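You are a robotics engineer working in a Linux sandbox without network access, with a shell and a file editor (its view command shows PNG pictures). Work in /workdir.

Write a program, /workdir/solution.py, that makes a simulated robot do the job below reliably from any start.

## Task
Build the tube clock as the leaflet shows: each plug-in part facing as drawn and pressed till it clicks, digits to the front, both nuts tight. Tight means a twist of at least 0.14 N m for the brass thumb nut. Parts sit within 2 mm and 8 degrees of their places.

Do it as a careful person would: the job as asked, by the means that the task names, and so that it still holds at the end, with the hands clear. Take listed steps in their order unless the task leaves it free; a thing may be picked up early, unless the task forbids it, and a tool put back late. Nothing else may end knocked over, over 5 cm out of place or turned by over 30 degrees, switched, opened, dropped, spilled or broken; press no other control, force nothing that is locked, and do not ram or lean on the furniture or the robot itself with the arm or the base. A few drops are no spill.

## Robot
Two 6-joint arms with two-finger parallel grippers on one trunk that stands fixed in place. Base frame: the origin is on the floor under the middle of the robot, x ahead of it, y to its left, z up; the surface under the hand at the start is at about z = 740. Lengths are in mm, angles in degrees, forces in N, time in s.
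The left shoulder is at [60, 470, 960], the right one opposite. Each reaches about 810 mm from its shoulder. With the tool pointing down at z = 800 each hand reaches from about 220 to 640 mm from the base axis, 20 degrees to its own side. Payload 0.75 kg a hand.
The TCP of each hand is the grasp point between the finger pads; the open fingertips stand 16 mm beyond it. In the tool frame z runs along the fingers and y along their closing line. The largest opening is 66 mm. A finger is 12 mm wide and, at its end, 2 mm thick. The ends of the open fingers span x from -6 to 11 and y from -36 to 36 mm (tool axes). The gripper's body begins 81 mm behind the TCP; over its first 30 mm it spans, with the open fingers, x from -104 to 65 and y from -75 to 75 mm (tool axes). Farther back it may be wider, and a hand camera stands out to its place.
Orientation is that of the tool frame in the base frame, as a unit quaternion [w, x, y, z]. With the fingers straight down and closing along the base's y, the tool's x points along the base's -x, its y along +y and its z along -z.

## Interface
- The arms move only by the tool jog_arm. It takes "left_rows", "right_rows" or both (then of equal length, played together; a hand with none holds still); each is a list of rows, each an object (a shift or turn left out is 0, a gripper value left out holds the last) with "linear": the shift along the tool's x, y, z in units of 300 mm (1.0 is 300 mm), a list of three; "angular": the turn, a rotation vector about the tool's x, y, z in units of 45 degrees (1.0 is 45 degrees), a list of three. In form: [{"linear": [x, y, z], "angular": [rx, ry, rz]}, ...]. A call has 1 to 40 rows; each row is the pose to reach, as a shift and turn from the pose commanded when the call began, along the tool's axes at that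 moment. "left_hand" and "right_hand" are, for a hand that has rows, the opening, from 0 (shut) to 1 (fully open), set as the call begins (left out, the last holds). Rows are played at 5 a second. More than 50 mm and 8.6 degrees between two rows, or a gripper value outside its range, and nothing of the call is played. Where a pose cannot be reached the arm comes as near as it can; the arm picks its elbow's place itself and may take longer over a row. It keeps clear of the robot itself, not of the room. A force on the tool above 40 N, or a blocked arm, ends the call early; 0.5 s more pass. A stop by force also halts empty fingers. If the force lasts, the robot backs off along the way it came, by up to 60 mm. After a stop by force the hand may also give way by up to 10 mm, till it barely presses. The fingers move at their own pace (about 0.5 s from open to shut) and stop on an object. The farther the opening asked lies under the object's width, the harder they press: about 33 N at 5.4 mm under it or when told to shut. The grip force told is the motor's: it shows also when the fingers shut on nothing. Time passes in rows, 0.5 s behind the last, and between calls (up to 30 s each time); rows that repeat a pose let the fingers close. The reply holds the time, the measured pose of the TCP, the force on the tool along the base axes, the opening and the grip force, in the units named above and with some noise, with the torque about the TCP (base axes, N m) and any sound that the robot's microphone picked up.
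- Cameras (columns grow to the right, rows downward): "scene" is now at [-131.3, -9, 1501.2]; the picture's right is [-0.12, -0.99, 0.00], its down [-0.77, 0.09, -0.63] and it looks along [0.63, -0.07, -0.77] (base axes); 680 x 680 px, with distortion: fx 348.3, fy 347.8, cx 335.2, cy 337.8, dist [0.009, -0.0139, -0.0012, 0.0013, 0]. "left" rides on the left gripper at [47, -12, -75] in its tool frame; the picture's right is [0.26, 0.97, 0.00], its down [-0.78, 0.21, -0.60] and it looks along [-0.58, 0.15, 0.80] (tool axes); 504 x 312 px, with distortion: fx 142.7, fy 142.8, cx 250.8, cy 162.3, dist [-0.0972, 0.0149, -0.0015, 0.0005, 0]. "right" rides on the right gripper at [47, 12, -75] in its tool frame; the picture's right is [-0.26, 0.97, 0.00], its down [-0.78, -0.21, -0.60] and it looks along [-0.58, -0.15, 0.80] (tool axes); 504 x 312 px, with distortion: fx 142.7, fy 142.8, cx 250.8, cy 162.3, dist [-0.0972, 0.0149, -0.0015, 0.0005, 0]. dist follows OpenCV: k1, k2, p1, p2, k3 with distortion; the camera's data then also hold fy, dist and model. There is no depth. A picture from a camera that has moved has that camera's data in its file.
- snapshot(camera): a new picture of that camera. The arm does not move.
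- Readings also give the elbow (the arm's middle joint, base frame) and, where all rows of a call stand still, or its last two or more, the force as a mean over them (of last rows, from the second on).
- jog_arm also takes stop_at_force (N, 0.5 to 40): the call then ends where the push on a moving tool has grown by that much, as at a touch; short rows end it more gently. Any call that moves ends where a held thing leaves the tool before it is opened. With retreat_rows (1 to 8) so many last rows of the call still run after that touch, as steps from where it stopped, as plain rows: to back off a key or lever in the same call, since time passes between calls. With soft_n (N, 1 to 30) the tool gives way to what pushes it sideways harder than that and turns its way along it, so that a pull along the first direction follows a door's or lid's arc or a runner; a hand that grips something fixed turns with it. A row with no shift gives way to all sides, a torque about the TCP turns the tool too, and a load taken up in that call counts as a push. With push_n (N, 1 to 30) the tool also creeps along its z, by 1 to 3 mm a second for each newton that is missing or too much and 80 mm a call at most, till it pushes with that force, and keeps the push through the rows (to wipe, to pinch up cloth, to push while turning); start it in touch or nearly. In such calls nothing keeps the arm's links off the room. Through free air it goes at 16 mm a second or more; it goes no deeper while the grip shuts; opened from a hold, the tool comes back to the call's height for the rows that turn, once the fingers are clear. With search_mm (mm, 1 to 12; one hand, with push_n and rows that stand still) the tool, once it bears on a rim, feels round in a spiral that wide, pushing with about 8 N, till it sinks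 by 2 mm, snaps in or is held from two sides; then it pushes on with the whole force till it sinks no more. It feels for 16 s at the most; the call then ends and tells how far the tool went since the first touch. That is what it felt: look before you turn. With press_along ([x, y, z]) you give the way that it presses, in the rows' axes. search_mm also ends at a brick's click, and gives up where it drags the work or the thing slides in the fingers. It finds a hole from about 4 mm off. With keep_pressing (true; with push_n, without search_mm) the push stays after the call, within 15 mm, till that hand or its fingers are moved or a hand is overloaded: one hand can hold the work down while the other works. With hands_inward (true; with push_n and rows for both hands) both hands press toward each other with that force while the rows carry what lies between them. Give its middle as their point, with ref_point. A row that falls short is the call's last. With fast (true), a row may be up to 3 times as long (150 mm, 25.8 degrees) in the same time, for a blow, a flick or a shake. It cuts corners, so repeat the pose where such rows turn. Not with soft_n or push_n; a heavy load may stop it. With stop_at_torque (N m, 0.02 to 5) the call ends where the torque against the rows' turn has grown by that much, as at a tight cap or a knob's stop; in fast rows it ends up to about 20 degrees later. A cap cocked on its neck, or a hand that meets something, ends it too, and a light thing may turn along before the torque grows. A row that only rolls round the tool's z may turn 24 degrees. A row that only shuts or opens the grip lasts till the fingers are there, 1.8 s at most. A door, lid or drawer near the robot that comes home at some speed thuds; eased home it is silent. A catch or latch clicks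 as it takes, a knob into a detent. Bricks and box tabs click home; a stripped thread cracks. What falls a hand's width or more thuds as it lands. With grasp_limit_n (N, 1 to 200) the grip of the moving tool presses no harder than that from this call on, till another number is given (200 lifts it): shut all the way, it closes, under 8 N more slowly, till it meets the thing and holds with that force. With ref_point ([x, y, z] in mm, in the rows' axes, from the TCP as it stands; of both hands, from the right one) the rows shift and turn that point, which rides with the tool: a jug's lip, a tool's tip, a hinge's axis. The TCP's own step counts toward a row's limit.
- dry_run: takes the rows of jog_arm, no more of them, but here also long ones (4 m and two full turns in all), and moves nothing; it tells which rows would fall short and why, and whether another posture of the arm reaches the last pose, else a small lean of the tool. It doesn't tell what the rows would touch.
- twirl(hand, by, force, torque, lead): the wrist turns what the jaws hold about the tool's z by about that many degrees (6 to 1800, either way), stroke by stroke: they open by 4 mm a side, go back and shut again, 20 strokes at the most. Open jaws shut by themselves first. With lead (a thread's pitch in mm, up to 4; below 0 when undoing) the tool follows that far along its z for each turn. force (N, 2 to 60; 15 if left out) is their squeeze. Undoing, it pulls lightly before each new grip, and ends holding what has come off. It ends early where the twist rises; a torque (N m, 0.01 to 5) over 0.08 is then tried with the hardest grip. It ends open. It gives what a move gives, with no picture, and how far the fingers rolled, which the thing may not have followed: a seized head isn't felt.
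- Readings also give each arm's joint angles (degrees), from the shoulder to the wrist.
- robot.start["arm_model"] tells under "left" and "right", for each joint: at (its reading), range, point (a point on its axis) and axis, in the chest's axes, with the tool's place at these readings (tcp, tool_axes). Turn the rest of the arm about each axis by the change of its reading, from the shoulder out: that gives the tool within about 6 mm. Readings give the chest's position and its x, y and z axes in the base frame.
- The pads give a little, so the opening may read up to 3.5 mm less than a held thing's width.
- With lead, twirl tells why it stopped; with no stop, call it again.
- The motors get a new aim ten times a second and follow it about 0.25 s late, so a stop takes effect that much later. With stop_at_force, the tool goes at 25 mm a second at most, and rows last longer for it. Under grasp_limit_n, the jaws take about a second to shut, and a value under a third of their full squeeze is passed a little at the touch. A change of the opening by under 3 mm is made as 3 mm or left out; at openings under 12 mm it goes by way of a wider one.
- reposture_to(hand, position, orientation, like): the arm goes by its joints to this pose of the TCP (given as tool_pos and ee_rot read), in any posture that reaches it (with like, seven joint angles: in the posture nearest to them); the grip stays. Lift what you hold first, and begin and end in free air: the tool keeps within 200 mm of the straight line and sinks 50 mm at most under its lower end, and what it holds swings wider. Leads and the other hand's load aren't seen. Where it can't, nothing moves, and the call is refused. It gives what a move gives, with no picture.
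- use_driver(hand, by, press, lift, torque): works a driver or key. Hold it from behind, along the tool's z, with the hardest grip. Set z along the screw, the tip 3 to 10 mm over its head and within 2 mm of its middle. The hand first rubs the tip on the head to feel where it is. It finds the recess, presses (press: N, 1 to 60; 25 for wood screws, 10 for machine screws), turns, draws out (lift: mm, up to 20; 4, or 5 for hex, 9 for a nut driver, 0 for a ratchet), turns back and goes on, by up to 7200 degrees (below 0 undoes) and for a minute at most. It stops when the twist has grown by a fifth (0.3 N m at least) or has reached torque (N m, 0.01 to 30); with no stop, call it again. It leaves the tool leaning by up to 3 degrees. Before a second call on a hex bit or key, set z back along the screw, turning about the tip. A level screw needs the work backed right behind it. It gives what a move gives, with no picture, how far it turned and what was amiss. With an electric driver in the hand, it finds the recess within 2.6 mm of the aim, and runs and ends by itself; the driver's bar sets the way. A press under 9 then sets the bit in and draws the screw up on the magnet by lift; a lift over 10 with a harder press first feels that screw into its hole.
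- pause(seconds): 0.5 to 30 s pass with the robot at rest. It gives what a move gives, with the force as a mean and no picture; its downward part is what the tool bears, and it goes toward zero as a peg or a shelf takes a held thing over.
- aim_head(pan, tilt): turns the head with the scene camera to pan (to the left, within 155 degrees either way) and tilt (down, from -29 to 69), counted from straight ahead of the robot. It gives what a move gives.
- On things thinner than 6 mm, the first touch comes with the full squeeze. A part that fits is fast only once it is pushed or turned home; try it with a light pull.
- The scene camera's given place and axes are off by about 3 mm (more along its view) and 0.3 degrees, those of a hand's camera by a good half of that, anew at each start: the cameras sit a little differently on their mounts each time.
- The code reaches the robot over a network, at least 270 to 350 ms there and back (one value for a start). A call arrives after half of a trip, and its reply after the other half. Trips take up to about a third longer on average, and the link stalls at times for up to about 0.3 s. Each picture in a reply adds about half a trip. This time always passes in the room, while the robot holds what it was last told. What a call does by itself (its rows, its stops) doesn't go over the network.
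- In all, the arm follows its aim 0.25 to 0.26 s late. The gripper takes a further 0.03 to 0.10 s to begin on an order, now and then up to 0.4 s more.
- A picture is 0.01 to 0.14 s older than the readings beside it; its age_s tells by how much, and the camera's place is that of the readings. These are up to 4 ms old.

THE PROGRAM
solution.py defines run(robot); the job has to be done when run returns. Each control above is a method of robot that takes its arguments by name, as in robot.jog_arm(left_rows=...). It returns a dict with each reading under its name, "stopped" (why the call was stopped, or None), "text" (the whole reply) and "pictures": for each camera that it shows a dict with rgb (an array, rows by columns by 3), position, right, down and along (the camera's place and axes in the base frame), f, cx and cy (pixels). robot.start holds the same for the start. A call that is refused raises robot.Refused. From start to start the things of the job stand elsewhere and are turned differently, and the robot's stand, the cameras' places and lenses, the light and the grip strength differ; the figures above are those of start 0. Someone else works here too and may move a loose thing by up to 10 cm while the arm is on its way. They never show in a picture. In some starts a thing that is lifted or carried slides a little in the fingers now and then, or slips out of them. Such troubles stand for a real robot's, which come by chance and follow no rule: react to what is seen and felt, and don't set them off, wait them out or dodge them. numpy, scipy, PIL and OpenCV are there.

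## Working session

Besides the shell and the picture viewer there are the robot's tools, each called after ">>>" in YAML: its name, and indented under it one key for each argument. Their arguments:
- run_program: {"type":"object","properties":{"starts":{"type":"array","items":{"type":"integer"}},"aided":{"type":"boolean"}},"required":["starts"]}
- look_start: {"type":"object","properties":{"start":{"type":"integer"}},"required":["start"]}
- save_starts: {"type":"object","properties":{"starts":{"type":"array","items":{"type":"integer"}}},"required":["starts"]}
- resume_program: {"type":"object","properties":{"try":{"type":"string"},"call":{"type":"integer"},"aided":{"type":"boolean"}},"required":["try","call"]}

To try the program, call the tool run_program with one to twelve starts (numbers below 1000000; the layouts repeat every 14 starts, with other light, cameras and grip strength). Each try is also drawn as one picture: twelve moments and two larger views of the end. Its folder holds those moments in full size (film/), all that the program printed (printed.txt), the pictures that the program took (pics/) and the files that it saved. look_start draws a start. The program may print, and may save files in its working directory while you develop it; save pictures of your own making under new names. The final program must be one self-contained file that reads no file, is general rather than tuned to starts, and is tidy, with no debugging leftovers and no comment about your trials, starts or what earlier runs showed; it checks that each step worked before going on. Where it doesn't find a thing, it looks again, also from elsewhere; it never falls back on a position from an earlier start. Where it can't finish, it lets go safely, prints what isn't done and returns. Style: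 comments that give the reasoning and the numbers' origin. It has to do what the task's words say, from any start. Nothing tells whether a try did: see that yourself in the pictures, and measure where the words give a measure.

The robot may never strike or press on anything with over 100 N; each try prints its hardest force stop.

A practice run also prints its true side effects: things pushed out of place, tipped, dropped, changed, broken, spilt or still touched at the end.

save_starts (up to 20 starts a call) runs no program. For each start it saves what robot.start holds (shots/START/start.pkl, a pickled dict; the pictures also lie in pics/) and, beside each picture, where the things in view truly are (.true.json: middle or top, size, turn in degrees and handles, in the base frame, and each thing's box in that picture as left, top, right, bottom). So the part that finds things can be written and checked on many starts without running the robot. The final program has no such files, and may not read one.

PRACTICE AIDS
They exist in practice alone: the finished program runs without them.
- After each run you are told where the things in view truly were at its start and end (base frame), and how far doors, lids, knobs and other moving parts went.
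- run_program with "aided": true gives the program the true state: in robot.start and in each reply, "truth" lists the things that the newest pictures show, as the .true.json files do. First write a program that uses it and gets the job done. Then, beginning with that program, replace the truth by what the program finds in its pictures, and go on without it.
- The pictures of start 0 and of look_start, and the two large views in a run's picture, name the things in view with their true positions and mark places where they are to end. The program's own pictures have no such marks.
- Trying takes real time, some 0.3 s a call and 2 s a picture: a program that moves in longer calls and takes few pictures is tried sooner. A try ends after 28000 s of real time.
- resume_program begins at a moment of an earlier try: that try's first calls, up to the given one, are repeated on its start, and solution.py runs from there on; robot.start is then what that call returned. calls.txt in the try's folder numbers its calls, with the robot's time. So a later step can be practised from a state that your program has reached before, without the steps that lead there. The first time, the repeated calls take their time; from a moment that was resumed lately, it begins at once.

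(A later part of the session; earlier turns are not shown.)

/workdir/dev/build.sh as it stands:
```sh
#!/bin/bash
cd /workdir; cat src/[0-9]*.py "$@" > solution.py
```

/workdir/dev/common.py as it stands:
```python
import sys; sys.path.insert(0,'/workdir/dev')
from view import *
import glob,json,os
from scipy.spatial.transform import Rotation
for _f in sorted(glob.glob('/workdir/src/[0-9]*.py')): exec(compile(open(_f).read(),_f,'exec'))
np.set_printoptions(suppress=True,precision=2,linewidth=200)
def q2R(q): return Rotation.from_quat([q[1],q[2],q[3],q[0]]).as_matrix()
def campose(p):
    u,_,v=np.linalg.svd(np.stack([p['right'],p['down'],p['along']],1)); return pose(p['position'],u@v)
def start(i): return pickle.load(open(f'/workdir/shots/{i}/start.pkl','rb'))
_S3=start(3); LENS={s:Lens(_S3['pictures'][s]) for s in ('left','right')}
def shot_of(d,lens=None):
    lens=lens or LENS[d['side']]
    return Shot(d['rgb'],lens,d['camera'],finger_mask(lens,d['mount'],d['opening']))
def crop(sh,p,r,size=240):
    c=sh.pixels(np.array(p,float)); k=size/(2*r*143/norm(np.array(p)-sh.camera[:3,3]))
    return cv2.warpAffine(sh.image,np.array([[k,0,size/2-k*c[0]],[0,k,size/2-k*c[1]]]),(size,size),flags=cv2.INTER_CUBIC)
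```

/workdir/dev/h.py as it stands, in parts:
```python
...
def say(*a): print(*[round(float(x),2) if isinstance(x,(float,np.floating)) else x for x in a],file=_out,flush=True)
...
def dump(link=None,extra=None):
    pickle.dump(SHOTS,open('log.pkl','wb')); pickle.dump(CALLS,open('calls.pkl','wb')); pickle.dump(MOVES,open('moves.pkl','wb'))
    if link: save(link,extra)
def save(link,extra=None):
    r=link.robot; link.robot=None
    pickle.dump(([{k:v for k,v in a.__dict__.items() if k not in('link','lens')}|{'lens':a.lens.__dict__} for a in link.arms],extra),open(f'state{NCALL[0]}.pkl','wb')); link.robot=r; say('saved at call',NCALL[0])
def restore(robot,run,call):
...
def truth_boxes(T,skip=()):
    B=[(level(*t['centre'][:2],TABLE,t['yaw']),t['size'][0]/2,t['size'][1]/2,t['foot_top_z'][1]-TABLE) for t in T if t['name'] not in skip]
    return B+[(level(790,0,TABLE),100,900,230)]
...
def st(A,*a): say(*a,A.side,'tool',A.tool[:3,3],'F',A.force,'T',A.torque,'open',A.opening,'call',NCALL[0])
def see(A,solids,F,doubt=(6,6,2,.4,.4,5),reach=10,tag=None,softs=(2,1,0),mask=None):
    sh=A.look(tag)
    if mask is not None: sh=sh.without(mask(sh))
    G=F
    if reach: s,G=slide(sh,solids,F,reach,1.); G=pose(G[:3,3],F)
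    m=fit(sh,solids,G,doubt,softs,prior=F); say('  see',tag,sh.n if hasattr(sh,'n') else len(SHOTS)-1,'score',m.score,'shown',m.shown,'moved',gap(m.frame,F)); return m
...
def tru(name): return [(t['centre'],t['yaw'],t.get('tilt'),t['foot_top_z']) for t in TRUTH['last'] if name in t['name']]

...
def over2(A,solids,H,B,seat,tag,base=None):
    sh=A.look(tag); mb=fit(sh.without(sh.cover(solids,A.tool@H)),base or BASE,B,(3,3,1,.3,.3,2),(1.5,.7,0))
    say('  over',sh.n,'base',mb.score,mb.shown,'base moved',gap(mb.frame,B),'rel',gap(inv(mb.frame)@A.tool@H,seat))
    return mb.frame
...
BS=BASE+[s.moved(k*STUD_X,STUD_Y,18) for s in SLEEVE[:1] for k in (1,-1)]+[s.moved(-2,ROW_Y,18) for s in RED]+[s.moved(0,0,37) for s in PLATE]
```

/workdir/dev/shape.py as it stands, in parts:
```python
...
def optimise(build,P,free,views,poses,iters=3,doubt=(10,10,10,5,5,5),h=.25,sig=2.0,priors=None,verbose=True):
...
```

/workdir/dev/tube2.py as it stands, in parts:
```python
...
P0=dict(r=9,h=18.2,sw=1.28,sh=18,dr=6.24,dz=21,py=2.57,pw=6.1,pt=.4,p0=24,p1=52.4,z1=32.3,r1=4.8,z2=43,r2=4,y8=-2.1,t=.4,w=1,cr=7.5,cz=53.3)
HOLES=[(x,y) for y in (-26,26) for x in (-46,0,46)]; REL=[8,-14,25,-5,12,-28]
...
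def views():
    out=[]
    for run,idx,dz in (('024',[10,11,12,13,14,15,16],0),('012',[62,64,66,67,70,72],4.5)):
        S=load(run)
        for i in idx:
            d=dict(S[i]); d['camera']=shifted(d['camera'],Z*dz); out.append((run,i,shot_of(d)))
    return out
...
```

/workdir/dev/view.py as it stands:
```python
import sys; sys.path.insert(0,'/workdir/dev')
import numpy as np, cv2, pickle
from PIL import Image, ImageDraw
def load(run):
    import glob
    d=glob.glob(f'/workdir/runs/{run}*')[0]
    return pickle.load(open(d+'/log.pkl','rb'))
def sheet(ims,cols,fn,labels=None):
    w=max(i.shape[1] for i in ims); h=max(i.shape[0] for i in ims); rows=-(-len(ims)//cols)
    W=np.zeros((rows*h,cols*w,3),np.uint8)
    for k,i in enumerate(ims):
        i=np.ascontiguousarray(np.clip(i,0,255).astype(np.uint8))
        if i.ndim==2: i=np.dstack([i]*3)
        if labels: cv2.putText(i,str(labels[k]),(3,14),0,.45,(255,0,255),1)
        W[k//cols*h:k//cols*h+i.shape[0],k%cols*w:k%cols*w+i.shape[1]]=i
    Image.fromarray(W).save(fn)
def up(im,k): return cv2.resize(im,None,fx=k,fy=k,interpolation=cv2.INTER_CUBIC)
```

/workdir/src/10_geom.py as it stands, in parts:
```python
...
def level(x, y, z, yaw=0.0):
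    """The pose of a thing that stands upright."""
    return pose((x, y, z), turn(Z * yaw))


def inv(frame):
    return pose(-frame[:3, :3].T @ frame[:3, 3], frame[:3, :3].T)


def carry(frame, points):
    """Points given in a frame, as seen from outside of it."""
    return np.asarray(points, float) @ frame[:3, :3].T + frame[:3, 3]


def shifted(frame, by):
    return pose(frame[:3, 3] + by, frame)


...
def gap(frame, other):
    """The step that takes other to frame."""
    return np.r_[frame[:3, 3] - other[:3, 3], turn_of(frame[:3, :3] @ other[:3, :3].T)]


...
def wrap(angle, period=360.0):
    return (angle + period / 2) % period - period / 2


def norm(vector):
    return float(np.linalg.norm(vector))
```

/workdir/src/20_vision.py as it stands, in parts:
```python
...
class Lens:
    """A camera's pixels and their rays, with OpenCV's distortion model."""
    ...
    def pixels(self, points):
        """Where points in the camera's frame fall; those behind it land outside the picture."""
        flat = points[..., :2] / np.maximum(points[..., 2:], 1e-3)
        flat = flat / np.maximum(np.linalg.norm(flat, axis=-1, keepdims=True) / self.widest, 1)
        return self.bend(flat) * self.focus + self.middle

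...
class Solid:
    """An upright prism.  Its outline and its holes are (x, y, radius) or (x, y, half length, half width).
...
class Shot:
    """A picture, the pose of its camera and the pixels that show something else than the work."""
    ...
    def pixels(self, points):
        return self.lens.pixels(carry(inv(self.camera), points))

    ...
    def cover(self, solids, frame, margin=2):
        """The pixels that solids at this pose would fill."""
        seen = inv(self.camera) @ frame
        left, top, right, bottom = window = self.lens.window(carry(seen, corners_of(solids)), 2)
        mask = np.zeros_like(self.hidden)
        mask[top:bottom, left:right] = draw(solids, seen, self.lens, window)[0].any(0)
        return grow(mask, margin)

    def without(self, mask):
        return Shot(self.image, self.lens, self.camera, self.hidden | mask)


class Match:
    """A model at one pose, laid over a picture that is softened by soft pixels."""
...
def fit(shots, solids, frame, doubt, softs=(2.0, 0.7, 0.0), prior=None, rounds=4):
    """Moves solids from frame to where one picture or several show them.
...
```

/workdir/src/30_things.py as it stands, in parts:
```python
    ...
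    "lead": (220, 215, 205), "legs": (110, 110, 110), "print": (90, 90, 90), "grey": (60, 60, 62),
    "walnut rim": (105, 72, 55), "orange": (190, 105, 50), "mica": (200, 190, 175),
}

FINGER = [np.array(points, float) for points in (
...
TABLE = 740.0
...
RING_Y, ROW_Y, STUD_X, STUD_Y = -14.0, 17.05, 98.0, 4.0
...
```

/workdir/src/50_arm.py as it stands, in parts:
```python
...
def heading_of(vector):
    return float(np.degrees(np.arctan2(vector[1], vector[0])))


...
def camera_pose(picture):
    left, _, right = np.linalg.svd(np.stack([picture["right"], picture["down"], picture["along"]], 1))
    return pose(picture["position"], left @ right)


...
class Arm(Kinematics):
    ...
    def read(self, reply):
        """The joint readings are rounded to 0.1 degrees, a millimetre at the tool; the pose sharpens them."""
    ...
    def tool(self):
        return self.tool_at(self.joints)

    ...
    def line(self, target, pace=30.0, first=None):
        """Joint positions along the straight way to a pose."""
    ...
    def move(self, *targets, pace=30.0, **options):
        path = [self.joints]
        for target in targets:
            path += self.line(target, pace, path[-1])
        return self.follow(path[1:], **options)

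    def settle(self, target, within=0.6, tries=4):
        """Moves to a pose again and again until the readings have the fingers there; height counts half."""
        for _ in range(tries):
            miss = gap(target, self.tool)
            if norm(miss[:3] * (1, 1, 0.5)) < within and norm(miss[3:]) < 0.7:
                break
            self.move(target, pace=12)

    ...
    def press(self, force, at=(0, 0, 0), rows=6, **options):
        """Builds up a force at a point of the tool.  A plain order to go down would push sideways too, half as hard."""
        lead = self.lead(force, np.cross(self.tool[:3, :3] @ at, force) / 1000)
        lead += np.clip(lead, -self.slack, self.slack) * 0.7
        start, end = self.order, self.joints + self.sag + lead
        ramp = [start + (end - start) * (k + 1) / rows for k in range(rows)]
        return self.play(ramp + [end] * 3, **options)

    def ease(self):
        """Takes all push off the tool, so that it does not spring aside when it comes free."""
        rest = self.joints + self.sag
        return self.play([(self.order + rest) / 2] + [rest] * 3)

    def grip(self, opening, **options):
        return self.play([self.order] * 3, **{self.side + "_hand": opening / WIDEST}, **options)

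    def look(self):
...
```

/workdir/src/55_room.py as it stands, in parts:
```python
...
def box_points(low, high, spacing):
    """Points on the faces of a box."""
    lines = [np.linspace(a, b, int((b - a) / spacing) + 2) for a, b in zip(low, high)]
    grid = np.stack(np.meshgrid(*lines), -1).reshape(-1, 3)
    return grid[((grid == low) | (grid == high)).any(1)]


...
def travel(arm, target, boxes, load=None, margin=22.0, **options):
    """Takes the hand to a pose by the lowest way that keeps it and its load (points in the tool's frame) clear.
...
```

```bash
cd /workdir/dev; export OMP_NUM_THREADS=1 OPENBLAS_NUM_THREADS=1; cat > tube3.py <<'E'
from tube2 import *
K=level(497,99.5,740,-91.7); V=[];Fs=[];Ks=[]
FAT=[Solid((x,y,10.5),17,73,'cap') for x,y in HOLES]; RK=[Solid((0,0,68,46),0,16,'beech')]
def tube(p):
    return [Solid((0,0,p['r']),11,p['h'],'glass','black'),Solid((0,-p['r'],p['sw'],.2),11,p['sh'],'stripe'),
      Solid((0,0,p['dr']),p['dz']-.6,p['dz'],'disc'),Solid((0,p['py'],p['pw'],p['pt']),p['p0'],p['p1'],'screen'),
      Solid((0,p['z1'],p['r1']),p['y8']-p['t'],p['y8']+p['t'],'copper',holes=[(0,p['z1'],p['r1']-p['w'])],lying=True),
      Solid((0,p['z2'],p['r2']),p['y8']-p['t'],p['y8']+p['t'],'copper',holes=[(0,p['z2'],p['r2']-p['w'])],lying=True),
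      Solid((0,0,p['cr']),p['cz']-.6,p['cz'],'cap')]
for run,i,sh in views():
    if i==70: continue
    F=K
    for it in range(2):
        s2=sh.without(sh.cover(FAT,F,2)); m=fit(s2,RK,F,(3,3,.5,.1,.1,1),(3,2,1,0),prior=K,rounds=5); F=m.frame
    Ts=[F@level(x,y,5,r+.5) for (x,y),r in zip(HOLES,REL)]
    for k,T in enumerate(Ts):
        s2=sh
        for j,t in enumerate(Ts):
            if j!=k and norm(t[:2,3]-sh.camera[:2,3])<norm(T[:2,3]-sh.camera[:2,3]): s2=s2.without(sh.cover([Solid((0,0,9.5),11,66,'cap')],t,1))
            elif j!=k: s2=s2.without(sh.cover([Solid((0,0,9.5),11,66,'cap')],t,1)&~sh.cover([Solid((0,0,7),11,55,'cap')],T,0))
        m=fit(s2,tube(P0),T,(.5,.5,.1,.1,.1,.1),(1,0),rounds=4); dist=norm(T[:3,3]+Z*30-sh.camera[:3,3])
        if m.shown>.75 and dist<200: print(run,i,k,round(m.score,2),round(m.shown,2),round(dist),gap(m.frame,T)); V.append(s2); Fs.append(m.frame); Ks.append(T)
P,Fs=optimise(tube,P0,[k for k in P0 if k not in('t','pt')],V,Fs,iters=7,doubt=(.5,.5,.1,.1,.1,.1),h=.2,verbose=True,priors=Ks)
pickle.dump((P,[(v.image,v.hidden,v.camera) for v in V],Fs,Ks),open('tube.pkl','wb'))
ims=[]
for sh,F,T in zip(V,Fs,Ks):
    m=Match(sh,tube(P),F); m2=fit(sh,tube(P),F,(.7,.7,.1,.1,.1,20),(0,0)); e=inv(T)@sh.camera
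    print(round(m.score,3),gap(F,T)[:3],'yaw err',gap(m2.frame,T)[5].round(1),'sd',np.sqrt(np.linalg.inv(m2.sure)[5,5]).round(1),'az',round(wrap(heading_of(e[:3,3])+90)),'el',round(np.degrees(np.arctan2(e[2,3]-15,np.hypot(*e[:2,3])))))
    k=150/max(m.image.shape[:2]); ims+=[cv2.resize(x,None,fx=k,fy=k,interpolation=cv2.INTER_CUBIC) for x in (m.image,m.drawn)]
sheet(ims[:40],10,'/workdir/v/a.png')
E
time python tube3.py
```

```text
024 10 0 0.7 1.0 169 [ 0.26  0.42  0.05 -0.1   0.08  0.  ]
024 10 1 0.63 1.0 159 [ 0.34  0.2   0.02 -0.05  0.04  0.01]
024 10 2 0.72 1.0 162 [-0.03 -0.35  0.04  0.07  0.06 -0.01]
024 10 3 0.86 1.0 189 [ 0.66  0.05  0.06 -0.08  0.08  0.01]
024 10 4 0.87 1.0 180 [ 0.73 -0.12  0.06 -0.01  0.09 -0.  ]
024 11 0 0.79 0.98 158 [ 0.46  0.45  0.18 -0.11  0.21  0.  ]
024 11 1 0.79 1.0 147 [ 0.44  0.12  0.17 -0.08  0.29  0.01]
024 11 2 0.71 0.99 150 [ 0.47 -0.12  0.17  0.1   0.27 -0.01]
024 11 3 0.82 1.0 193 [ 0.8   0.25  0.13 -0.04  0.12  0.01]
024 12 0 0.77 1.0 132 [ 0.24 -0.33  0.19  0.15  0.26 -0.01]
024 12 3 0.76 0.82 169 [ 0.71 -0.45  0.14  0.05  0.09 -0.  ]
024 12 4 0.8 0.95 183 [ 0.76 -0.73  0.17  0.13  0.07 -0.  ]
024 13 0 0.49 1.0 127 [ 0.05  0.11  0.17 -0.01  0.33  0.01]
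024 13 1 0.69 1.0 135 [ 0.17 -0.34  0.13  0.18  0.19 -0.01]
024 13 2 0.81 1.0 156 [ 0.15 -0.48  0.15  0.21  0.1  -0.01]
024 13 3 0.71 0.95 153 [0.53 0.02 0.17 0.01 0.18 0.03]
024 13 4 0.79 0.89 160 [ 0.46 -0.19  0.09  0.08  0.15 -0.01]
024 13 5 0.82 1.0 178 [ 0.61 -0.57  0.1   0.06  0.1  -0.01]
024 14 0 0.54 1.0 133 [ 0.63  0.04  0.11 -0.08  0.05  0.  ]
024 14 1 0.66 1.0 144 [ 0.49 -0.05  0.02  0.08  0.04 -0.02]
024 14 2 0.81 0.88 167 [ 0.47 -0.22  0.04  0.09  0.07 -0.01]
024 14 3 0.7 1.0 151 [ 0.43  0.2   0.16 -0.06  0.27  0.01]
024 14 4 0.79 1.0 161 [ 0.52 -0.03  0.09  0.04  0.2  -0.01]
024 14 5 0.86 1.0 182 [ 0.73 -0.15  0.1   0.08  0.12 -0.  ]
024 15 0 0.72 1.0 147 [ 0.08 -0.36  0.06  0.09  0.15 -0.01]
024 15 4 0.87 1.0 185 [ 0.29 -0.55  0.05  0.04  0.05 -0.01]
024 16 0 0.56 1.0 117 [ 0.41 -0.24  0.09  0.06  0.21 -0.02]
024 16 4 0.7 0.89 163 [ 1.38 -1.39  0.15  0.09  0.06 -0.  ]
024 16 5 0.79 0.99 192 [ 0.94 -1.4   0.2   0.08  0.1   0.  ]
012 62 0 0.38 1.0 104 [-0.42  0.01  0.44  0.06  0.29 -0.02]
012 62 1 0.58 0.99 112 [ 1.29 -1.    0.65  0.1   0.2  -0.06]
012 62 2 0.7 1.0 137 [ 2.64 -2.8   0.53 -0.07  0.02 -0.01]
012 62 4 0.68 1.0 152 [ 0.17 -0.05  0.37  0.14  0.19 -0.  ]
012 64 0 0.64 1.0 104 [-0.09  0.22  0.44  0.4   0.42 -0.01]
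012 64 1 0.69 1.0 133 [ 0.04 -0.24  0.26  0.22  0.05 -0.  ]
012 64 2 0.65 0.76 170 [ 0.4  -0.42  0.1   0.07 -0.02  0.  ]
012 64 3 0.71 1.0 134 [0.34 0.12 0.47 0.15 0.31 0.  ]
012 64 5 0.8 0.96 190 [ 0.82 -1.19  0.24  0.08  0.07 -0.  ]
012 66 0 0.64 1.0 170 [ 0.12  0.24  0.41 -0.21  0.02 -0.01]
012 66 1 0.63 1.0 135 [-0.05 -0.19  0.4  -0.27  0.12 -0.03]
012 66 2 0.64 1.0 109 [-0.49 -0.48  0.64 -0.21  0.35  0.  ]
012 66 5 0.71 1.0 147 [ 0.19 -0.07  0.3  -0.06  0.17 -0.  ]
012 67 0 0.8 1.0 120 [ 1.55  0.24  1.09  0.25 -0.67  0.1 ]
012 67 1 0.52 1.0 108 [-0.28 -0.37  0.76 -0.    0.5   0.04]
012 67 2 0.65 1.0 114 [-0.03 -0.15  0.52  0.29  0.35 -0.02]
012 67 3 0.62 1.0 160 [-0.23 -0.23  0.74 -0.16  0.3   0.  ]
012 67 5 0.77 0.89 156 [-0.06 -0.44  0.31  0.04  0.15  0.01]
012 72 0 0.76 0.98 104 [ 1.3  -0.24  0.04 -0.14  0.09 -0.01]
012 72 1 0.69 1.0 114 [0.14 0.16 0.3  0.21 0.37 0.01]
012 72 2 0.7 1.0 140 [ 0.22 -0.04  0.18  0.2   0.08 -0.  ]
012 72 4 0.71 1.0 146 [ 0.55  0.36  0.33  0.18  0.24 -0.02]
score 0.716 step 0.9
score 0.758 step 0.76
score 0.774 step 0.52
score 0.785 step 1.0
score 0.793 step 0.43
score 0.798 step 0.33
score 0.801 step 0.3
{'r': 8.89, 'h': 19.09, 'sw': 1.35, 'sh': 18.69, 'dr': 7.71, 'dz': 24.13, 'py': 2.39, 'pw': 6.36, 'p0': 25.67, 'p1': 53.43, 'z1': 33.79, 'r1': 5.01, 'z2': 44.48, 'r2': 3.92, 'y8': -1.86, 'w': 0.38, 'cr': 7.62, 'cz': 54.79}
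sd>0.1 {'p1': 0.6}
0.77 [-0.03  0.05  0.01] yaw err 2.3 sd 1.2 az 46 el 66
0.705 [-0.16  0.11 -0.09] yaw err 3.1 sd 1.3 az 31 el 75
0.795 [-0.23 -0.16 -0.08] yaw err -6.2 sd 1.1 az -62 el 72
0.88 [ 0.15 -0.15 -0.  ] yaw err 3.8 sd 1.3 az 37 el 56
0.893 [ 0.24 -0.16 -0.09] yaw err -0.7 sd 1.0 az -4 el 60
0.861 [0.01 0.18 0.09] yaw err 0.8 sd 0.9 az 25 el 50
0.852 [-0.04  0.08  0.06] yaw err 1.9 sd 0.8 az 22 el 55
0.83 [0.09 0.01 0.07] yaw err -0.6 sd 0.8 az -45 el 54
0.892 [ 0.17  0.13 -0.08] yaw err 0.6 sd 1.3 az 27 el 40
0.85 [-0.07 -0.28  0.08] yaw err -2.8 sd 0.7 az -30 el 54
0.845 [ 0.28 -0.51 -0.27] yaw err -1.0 sd 1.1 az -9 el 41
0.879 [-0.1  -0.3  -0.06] yaw err -1.4 sd 1.4 az -43 el 38
0.652 [-0.31  0.09  0.08] yaw err 0.4 sd 0.6 az -7 el 71
0.829 [-0.09 -0.08 -0.16] yaw err -3.7 sd 0.7 az -31 el 64
0.854 [ 0.09 -0.3  -0.01] yaw err -4.0 sd 0.9 az -89 el 53
0.777 [-0.07  0.05  0.  ] yaw err 0.9 sd 0.7 az 5 el 54
0.849 [ 0.13 -0.07 -0.05] yaw err -4.7 sd 1.0 az -37 el 51
0.863 [ 0.22 -0.17 -0.06] yaw err -1.7 sd 1.1 az -16 el 45
0.548 [0.23 0.23 0.01] yaw err 3.1 sd 0.9 az -31 el 81
0.739 [ 0.36  0.25 -0.17] yaw err -4.9 sd 1.1 az -54 el 68
0.853 [ 0.47  0.28 -0.08] yaw err -3.9 sd 1.1 az -103 el 55
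0.813 [ 0.05  0.14 -0.06] yaw err -1.4 sd 0.5 az -3 el 63
0.854 [ 0.24  0.18 -0.02] yaw err 3.0 sd 1.1 az -49 el 58
0.881 [ 0.46  0.2  -0.02] yaw err -3.2 sd 1.2 az -26 el 49
0.817 [-0.17 -0.12 -0.02] yaw err -5.1 sd 1.0 az -50 el 69
0.886 [-0.04 -0.29 -0.06] yaw err -0.4 sd 1.7 az -54 el 50
0.719 [-0.03 -0.02  0.08] yaw err -1.7 sd 0.7 az -52 el 63
0.792 [ 0.33 -0.46  0.08] yaw err 1.6 sd 1.5 az -55 el 42
0.865 [ 0.67 -1.2  -0.07] yaw err 1.2 sd 1.5 az -27 el 35
0.748 [-0.54 -0.02  0.4 ] yaw err -0.6 sd 0.3 az -6 el 49
0.713 [ 0.87 -0.82 -0.25] yaw err 0.5 sd 0.4 az -16 el 45
0.858 [ 1.38 -1.51 -0.17] yaw err -3.2 sd 0.6 az -75 el 36
0.796 [ 0.27 -0.2  -0.15] yaw err -0.1 sd 0.7 az -31 el 33
0.73 [-0.07  0.14 -0.21] yaw err -0.0 sd 0.4 az -60 el 55
0.793 [-0.14  0.01 -0.03] yaw err 2.0 sd 1.2 az -53 el 42
0.817 [ 0.33 -0.15 -0.1 ] yaw err 6.7 sd 2.2 az -99 el 32
0.794 [ 0.13  0.18 -0.18] yaw err -1.6 sd 0.5 az -24 el 42
0.862 [-0.01  0.06 -0.  ] yaw err -2.0 sd 1.4 az -29 el 29
0.788 [ 0.05  0.4  -0.17] yaw err -0.8 sd 0.8 az 56 el 29
0.749 [ 0.16  0.08 -0.32] yaw err -1.1 sd 0.5 az 67 el 37
0.734 [-0.25 -0.23 -0.08] yaw err -0.1 sd 0.4 az 9 el 46
0.828 [ 0.11 -0.07 -0.17] yaw err -5.3 sd 1.2 az 49 el 34
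0.834 [ 1.04  0.18 -0.21] yaw err -1.7 sd 0.2 az 25 el 41
0.697 [-0.17 -0.36 -0.06] yaw err 0.1 sd 0.3 az 19 el 46
0.766 [-0.11 -0.16 -0.08] yaw err 0.2 sd 0.7 az -50 el 43
0.766 [ 0.35  0.03 -0.23] yaw err -0.8 sd 0.4 az 27 el 30
0.854 [-0.38 -0.35 -0.1 ] yaw err -0.9 sd 0.8 az 12 el 31
0.768 [ 0.44  0.15 -0.28] yaw err -0.6 sd 0.4 az -10 el 62
0.774 [ 0.03  0.28 -0.05] yaw err 1.4 sd 0.6 az -28 el 55
0.801 [ 0.14  0.15 -0.04] yaw err -0.1 sd 0.9 az -85 el 44
0.809 [ 0.3   0.4  -0.06] yaw err -5.1 sd 0.7 az -37 el 42
real	1m9.596s
user	1m9.268s
sys	0m0.256s
```

View /workdir/v/a.png

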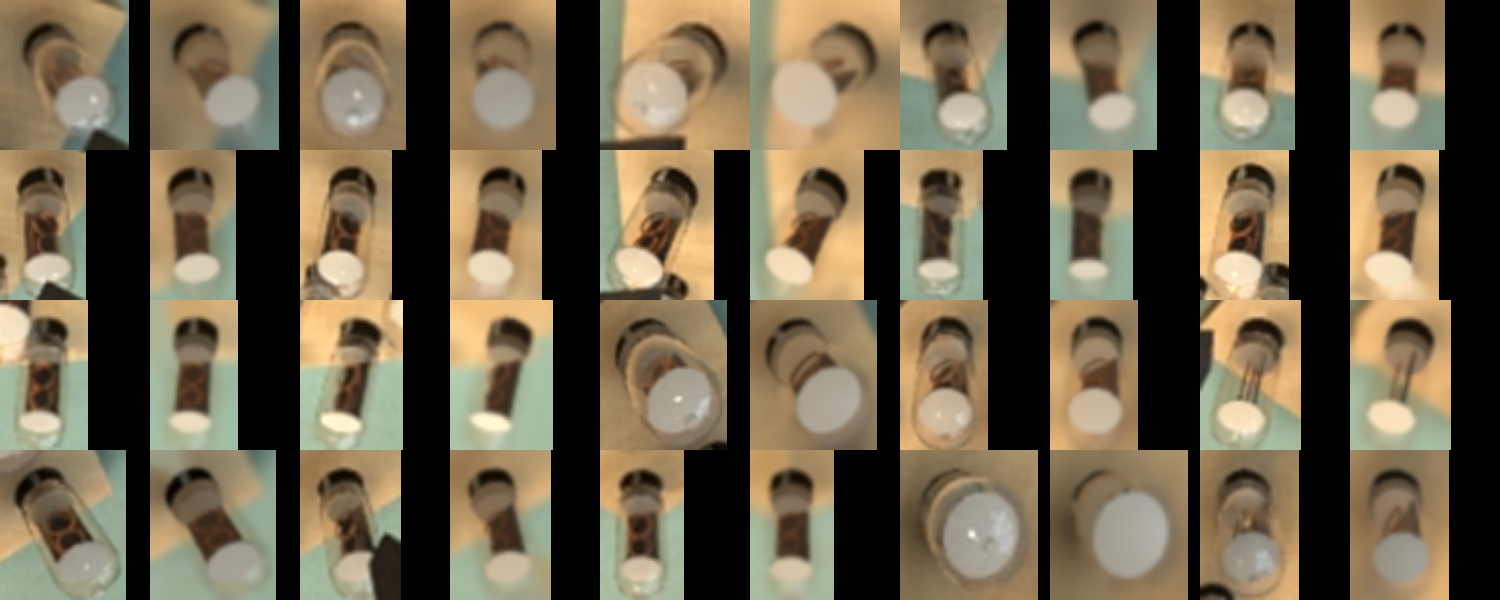

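```bash
cd /workdir; cat >> src/30_things.py <<'E'
TUBE = [Solid((0, 0, 8.9), 11, 19.1, "glass", "black"), Solid((0, -8.9, 1.35, 0.2), 11, 18.7, "stripe"),
        Solid((0, 0, 7.7), 23.5, 24.1, "disc"), Solid((0, 2.4, 6.35, 0.4), 25.7, 53.4, "screen"),
        Solid((0, 33.8, 5.05), -2.3, -1.5, "copper", holes=[(0, 33.8, 4.55)], lying=True),
        Solid((0, 44.5, 4.0), -2.3, -1.5, "copper", holes=[(0, 44.5, 3.5)], lying=True),
        Solid((0, 0, 7.6), 54.2, 54.8, "mica")]
LOOSE_TUBE = [Solid((0, 0, 8.9), 0, 11, "black")] + TUBE
RACK = [Solid((0, 0, 68, 46), 0, 16, "beech")]
E
python - <<'E'
p='/workdir/src/30_things.py'; s=open(p).read()
s=s.replace('"mica": (200, 190, 175),','"mica": (200, 190, 175),\n    "stripe": (230, 220, 200), "screen": (50, 48, 52), "disc": (130, 125, 115), "copper": (190, 105, 55),\n    "glass": (150, 125, 95),')
open(p,'w').write(s)
E
cat > dev/e17.py <<'E'
def run(robot):
    link,(T,B,H)=restore(robot,'024',453); L,R=link.arms; B=level(323,-47,TABLE,-100)
    boxes=truth_boxes(T,('clock base','gold cover plate','black sleeve','red power module'))+[(B,110,35,53)]
    m=see(L,LOOSE_TUBE,L.tool@H,(2,2,1,1,1,5),0,'held'); say(gap(m.frame,L.tool@H))
    seat=level(-74,RING_Y,18); load=carry(H,box_points((-10,-10,0),(10,10,67),10))
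    def tt(): say('   ',[t for t in tru('tube') if t[0][0]<400],tru('base'))
    travel(L,shifted(B@seat@inv(H),Z*45),boxes,load); B=over2(L,LOOSE_TUBE,H,B,seat,'over',BS); tt()
    for err in (25,12,6):
        s2=seat@level(0,0,0,err)
        L.move(shifted(B@s2@inv(H),Z*29),pace=5); B=over2(L,LOOSE_TUBE,H,B,seat,'over',BS); L.settle(shifted(B@s2@inv(H),Z*27),.5,3); B=over2(L,LOOSE_TUBE,H,B,seat,'over',BS); tt()
        if err==25: save(link,(T,B,H))
        L.move(shifted(B@s2@inv(H),Z*2),pace=3,free=False); st(L,'down',err); B=over2(L,LOOSE_TUBE,H,B,seat,'in',BS); tt(); snap=False
        for n in (5,10,15,20,25):
            r=L.press(-Z*n,(3,0,12)); st(L,'push',n); B=over2(L,LOOSE_TUBE,H,B,seat,'push',BS); tt()
            if r.get('heard'): snap=True; break
        L.ease()
        if snap: break
    L.grip(30); L.move(shifted(L.tool,Z*40),pace=5); L.look('done'); tt()
    dump(link,(T,B))
E
dev/build.sh /workdir/dev/h.py /workdir/dev/e17.py
```

```text
(no output)
```

>>> resume_program:
  try: "024_start3"
  call: 453
  aided: true

```text
start 3: the program ran to its end; ended at 1058 s after 41 calls; force stops 0; side effects: none; picture: runs/025_start3/film.png
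truly, at the start (base frame, mm): clock base middle [342.0, 34.0, 764.0], turned -97.0 degrees; gold cover plate middle [581.0, -183.0, 753.0], turned -87.0 degrees; black sleeve middle [531.0, -321.0, 749.0], turned -61.0 degrees; black sleeve middle [402.0, -107.0, 749.0], turned -158.0 degrees; controller chip middle [601.0, -464.0, 744.0], turned -64.0 degrees; red power module middle [513.0, -164.0, 748.0], turned 82.0 degrees; blue timer module middle [401.0, -186.0, 746.0], turned -144.0 degrees; brass thumb nut middle [591.0, -337.0, 746.0], turned -116.0 degrees; brass thumb nut middle [668.0, -280.0, 746.0], turned -100.0 degrees; digit tube middle [472.0, 145.0, 778.0], turned -83.0 degrees; digit tube middle [471.0, 99.0, 778.0], turned -105.0 degrees; digit tube middle [470.0, 53.0, 778.0], turned -66.0 degrees; digit tube middle [524.0, 144.0, 778.0], turned -96.0 degrees; digit tube middle [523.0, 98.0, 778.0], turned -79.0 degrees; digit tube middle [522.0, 52.0, 778.0], turned -119.0 degrees; tube rack middle [497.0, 99.0, 748.0], turned -91.0 degrees
truly, at the end (base frame, mm): clock base middle [323.0, -47.0, 764.0], turned -99.0 degrees; gold cover plate middle [323.0, -47.0, 778.0], turned -100.0 degrees; black sleeve middle [311.0, -143.0, 767.0], turned -154.0 degrees; controller chip middle [601.0, -464.0, 744.0], turned -64.0 degrees; blue timer module middle [401.0, -186.0, 746.0], turned -144.0 degrees; brass thumb nut middle [311.0, -143.0, 786.0], turned -115.0 degrees; brass thumb nut middle [668.0, -280.0, 746.0], turned -100.0 degrees; digit tube middle [321.0, 29.0, 791.0], turned -85.0 degrees; digit tube middle [471.0, 99.0, 778.0], turned -105.0 degrees; digit tube middle [470.0, 53.0, 778.0], turned -66.0 degrees; digit tube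 middle [524.0, 144.0, 778.0], turned -96.0 degrees; digit tube middle [523.0, 98.0, 778.0], turned -79.0 degrees; digit tube middle [522.0, 52.0, 778.0], turned -119.0 degrees; tube rack middle [497.0, 99.0, 748.0], turned -91.0 degrees; key switch middle [483.0, -501.0, 748.0], turned -81.0 degrees; key switch middle [483.0, -553.0, 748.0], turned -97.0 degrees
```

```bash
cd /workdir/runs/025*; cut -c1-200 out.txt
```

```text
  see held 0 score 0.78 shown 0.96 moved [ 1.58 -2.46 -1.76 -1.17  0.24 -1.48]
[ 1.85 -2.31 -1.59 -1.15  0.26 -1.46]
  over 1 base 0.83 0.54 base moved [-0.29  0.38  0.57 -0.45  0.25  0.02] rel [ 1.89  0.9  45.8   0.24  0.23  0.03]
    [([324.0, 25.0, 836.0], -100.0, 1, [803.0, 870.0])] [([323.0, -47.0, 764.0], -100.0, 0, [740.0, 789.0])]
  over 2 base 0.84 0.59 base moved [-0.37 -0.05  0.31  0.08  0.34 -0.02] rel [-0.91  0.93 28.24  0.29 -0.14 25.33]
  over 3 base 0.83 0.58 base moved [ 0.25 -0.36  0.07 -0.19 -0.25 -0.02] rel [ 1.32 -0.71 28.09 -0.22  0.17 24.91]
    [([323.0, 26.0, 819.0], -75.0, 1, [785.0, 853.0])] [([323.0, -47.0, 764.0], -100.0, 0, [740.0, 789.0])]
saved at call 463
down 25 left tool [325.21  26.6  827.11] F [-1.5  2.6  2.2] T [0.13 0.1  0.  ] open 17.5 call 464
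  over 4 base 0.81 0.49 base moved [-0.1   0.06 -0.17 -0.01 -0.1  -0.07] rel [ 0.69  0.15  5.92  0.01 -0.02 24.98]
    [([323.0, 27.0, 797.0], -75.0, 2, [763.0, 830.0])] [([323.0, -47.0, 764.0], -100.0, 0, [740.0, 789.0])]
push 5 left tool [324.56  26.99 825.94] F [ 0.7 -2.1  3.9] T [0.   0.03 0.01] open 17.5 call 466
  over 5 base 0.79 0.47 base moved [-0.11 -0.09 -0.15  0.08  0.12  0.04] rel [ 0.24 -0.54  4.96  0.08  0.02 24.9 ]
    [([323.0, 28.0, 796.0], -74.0, 2, [762.0, 830.0])] [([323.0, -47.0, 764.0], -100.0, 0, [740.0, 789.0])]
push 10 left tool [323.77  27.65 822.64] F [ 2.6 -2.2 11.2] T [0.07 0.03 0.  ] open 17.5 call 468
  over 6 base 0.77 0.45 base moved [ 0.17  0.02 -0.01 -0.17  0.04 -0.03] rel [-0.71 -1.56  1.57  0.11  0.49 25.01]
    [([322.0, 28.0, 792.0], -74.0, 1, [759.0, 826.0])] [([323.0, -47.0, 764.0], -100.0, 0, [740.0, 789.0])]
push 15 left tool [323.59  27.68 822.15] F [ 1.5 -3.4 16. ] T [ 0.04 -0.01 -0.01] open 17.5 call 470
  over 7 base 0.75 0.44 base moved [-0.17  0.04 -0.06 -0.02  0.18 -0.03] rel [-0.78 -1.79  1.18  0.42  0.49 24.88]
    [([322.0, 28.0, 792.0], -74.0, 1, [758.0, 825.0])] [([323.0, -47.0, 764.0], -100.0, 0, [740.0, 789.0])]
push 20 left tool [323.    27.83 821.06] F [ 1.3 -2.3 20.6] T [-0.11 -0.13 -0.02] open 17.5 call 472
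  over 8 base 0.78 0.44 base moved [-0.17  0.08 -0.38  0.15  0.47 -0.05] rel [-0.81 -2.28  0.25  1.01  0.44 24.74]
    [([322.0, 28.0, 791.0], -74.0, 0, [758.0, 825.0])] [([323.0, -47.0, 764.0], -100.0, 0, [740.0, 789.0])]
push 25 left tool [322.98  27.81 820.58] F [ 2.  -4.1 27.5] T [ 0.17 -0.02 -0.1 ] open 17.5 call 474
  over 9 base 0.78 0.43 base moved [-0.03  0.21 -0.25  0.16  0.1   0.08] rel [-0.87 -2.11 -0.34  1.35  0.33 24.36]
    [([322.0, 28.0, 791.0], -74.0, 0, [758.0, 825.0])] [([323.0, -47.0, 764.0], -100.0, 0, [740.0, 789.0])]
  over 10 base 0.81 0.5 base moved [-0.17  0.07  0.71 -0.03  0.11  0.13] rel [ 0.17 -2.01 28.27 -0.05  0.21 11.96]
  over 11 base 0.81 0.51 base moved [ 0.03  0.01  0.44 -0.09 -0.18  0.02] rel [ 0.82 -0.4  26.31 -0.17  0.14 12.06]
    [([324.0, 27.0, 818.0], -85.0, 1, [785.0, 852.0])] [([323.0, -47.0, 764.0], -99.0, 0, [740.0, 789.0])]
down 12 left tool [325.33  25.82 826.94] F [-1.6  1.9  1.9] T [0.04 0.05 0.03] open 17.4 call 483
  over 12 base 0.81 0.47 base moved [ 0.36 -0.06 -0.38  0.15 -0.47  0.04] rel [ 1.14  0.29  5.64 -0.39 -0.34 11.81]
    [([324.0, 27.0, 798.0], -85.0, 2, [764.0, 831.0])] [([323.0, -47.0, 764.0], -99.0, 0, [740.0, 789.0])]
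push 5 left tool [324.46  27.13 825.02] F [0.2 0.  3.8] T [-0.03 -0.03 -0.02] open 17.4 call 485
  over 13 base 0.79 0.45 base moved [-0.02  0.13 -0.39  0.03 -0.58 -0.01] rel [-0.22 -1.06  3.95 -1.1  -0.04 11.69]
    [([323.0, 28.0, 796.0], -85.0, 2, [762.0, 830.0])] [([323.0, -47.0, 764.0], -99.0, 0, [740.0, 789.0])]
push 10 left tool [323.57  27.41 821.36] F [ 2.  -2.7 12.7] T [ 0.1   0.03 -0.07] open 17.4 call 487
  over 14 base 0.78 0.44 base moved [ 0.17 -0.1  -0.65  0.07  0.09  0.  ] rel [-0.84 -1.87  0.75 -0.97  0.16 11.55]
    [([322.0, 28.0, 792.0], -85.0, 1, [758.0, 826.0])] [([323.0, -47.0, 764.0], -99.0, 0, [740.0, 789.0])]
   SOUND None None snap
   new key heard snap
push 15 left tool [323.17  27.61 820.67] F [-0.7  0.2 17.6] T [ 0.09 -0.06 -0.01] open 17.4 call 489
  over 15 base 0.76 0.43 base moved [ 0.12  0.35  0.02  0.05  0.09 -0.01] rel [-1.03 -2.42 -0.23 -0.78  0.35 11.43]
    [([322.0, 28.0, 791.0], -85.0, 1, [758.0, 825.0])] [([323.0, -47.0, 764.0], -99.0, 0, [740.0, 789.0])]
    [([321.0, 29.0, 791.0], -85.0, 0, [758.0, 825.0])] [([323.0, -47.0, 764.0], -99.0, 0, [740.0, 789.0])]
saved at call 494
```

```bash
cd /workdir/dev; export OMP_NUM_THREADS=1 OPENBLAS_NUM_THREADS=1; cat > ov.py <<'E'
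from common import *
def ortho(sh,k,x0,x1,y0,y1,z=740):
    xs=np.arange(x1,x0,-k); ys=np.arange(y1,y0,-k); P=np.stack([*np.meshgrid(xs,ys,indexing='ij'),np.full((len(xs),len(ys)),z)],-1)
    at=sh.pixels(P).astype(np.float32); return cv2.remap(sh.image,at[...,0],at[...,1],cv2.INTER_CUBIC)
if __name__=='__main__':
    ims=[]
    for i in range(14):
        p=start(i)['pictures']['scene']; sh=Shot(p['rgb'],Lens(p),camera_pose(p)); im=np.clip(ortho(sh,3,100,950,-600,500),0,255).astype(np.uint8).copy()
        for x in (200,300,700,800): cv2.line(im,(0,int((950-x)/3)),(400,int((950-x)/3)),(255,0,255),1)
        ims.append(im); print(i,p['position'],start(i)['head pan, tilt'])
    sheet(ims,4,'/workdir/v/a.png',list(range(14)))
E
python ov.py
```

```text
0 [-131.3   -9.  1501.2] [-6.7, 50.7]
1 [-135.9   -6.7 1494.8] [-5.4, 55.6]
2 [-139.7   12.2 1491.5] [10.3, 58.4]
3 [-137.   -15.5 1495.1] [-12.5, 55.4]
4 [-126.3   -2.7 1508.1] [-1.9, 45.7]
5 [-129.6  -16.4 1505.4] [-11.9, 47.6]
6 [-140.1    6.1 1490.2] [5.2, 59.5]
7 [-125.8    9.7 1510. ] [6.9, 44.3]
8 [-133.4   11.3 1498.7] [8.7, 52.6]
9 [-130.1   -1.5 1502. ] [-1.1, 50.1]
10 [-124.7    1.1 1510.9] [0.8, 43.7]
11 [-129.1    6.1 1503.7] [4.4, 48.8]
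12 [-131.     5.8 1501. ] [4.3, 50.9]
13 [-137.9    4.2 1492.4] [3.5, 57.7]
```

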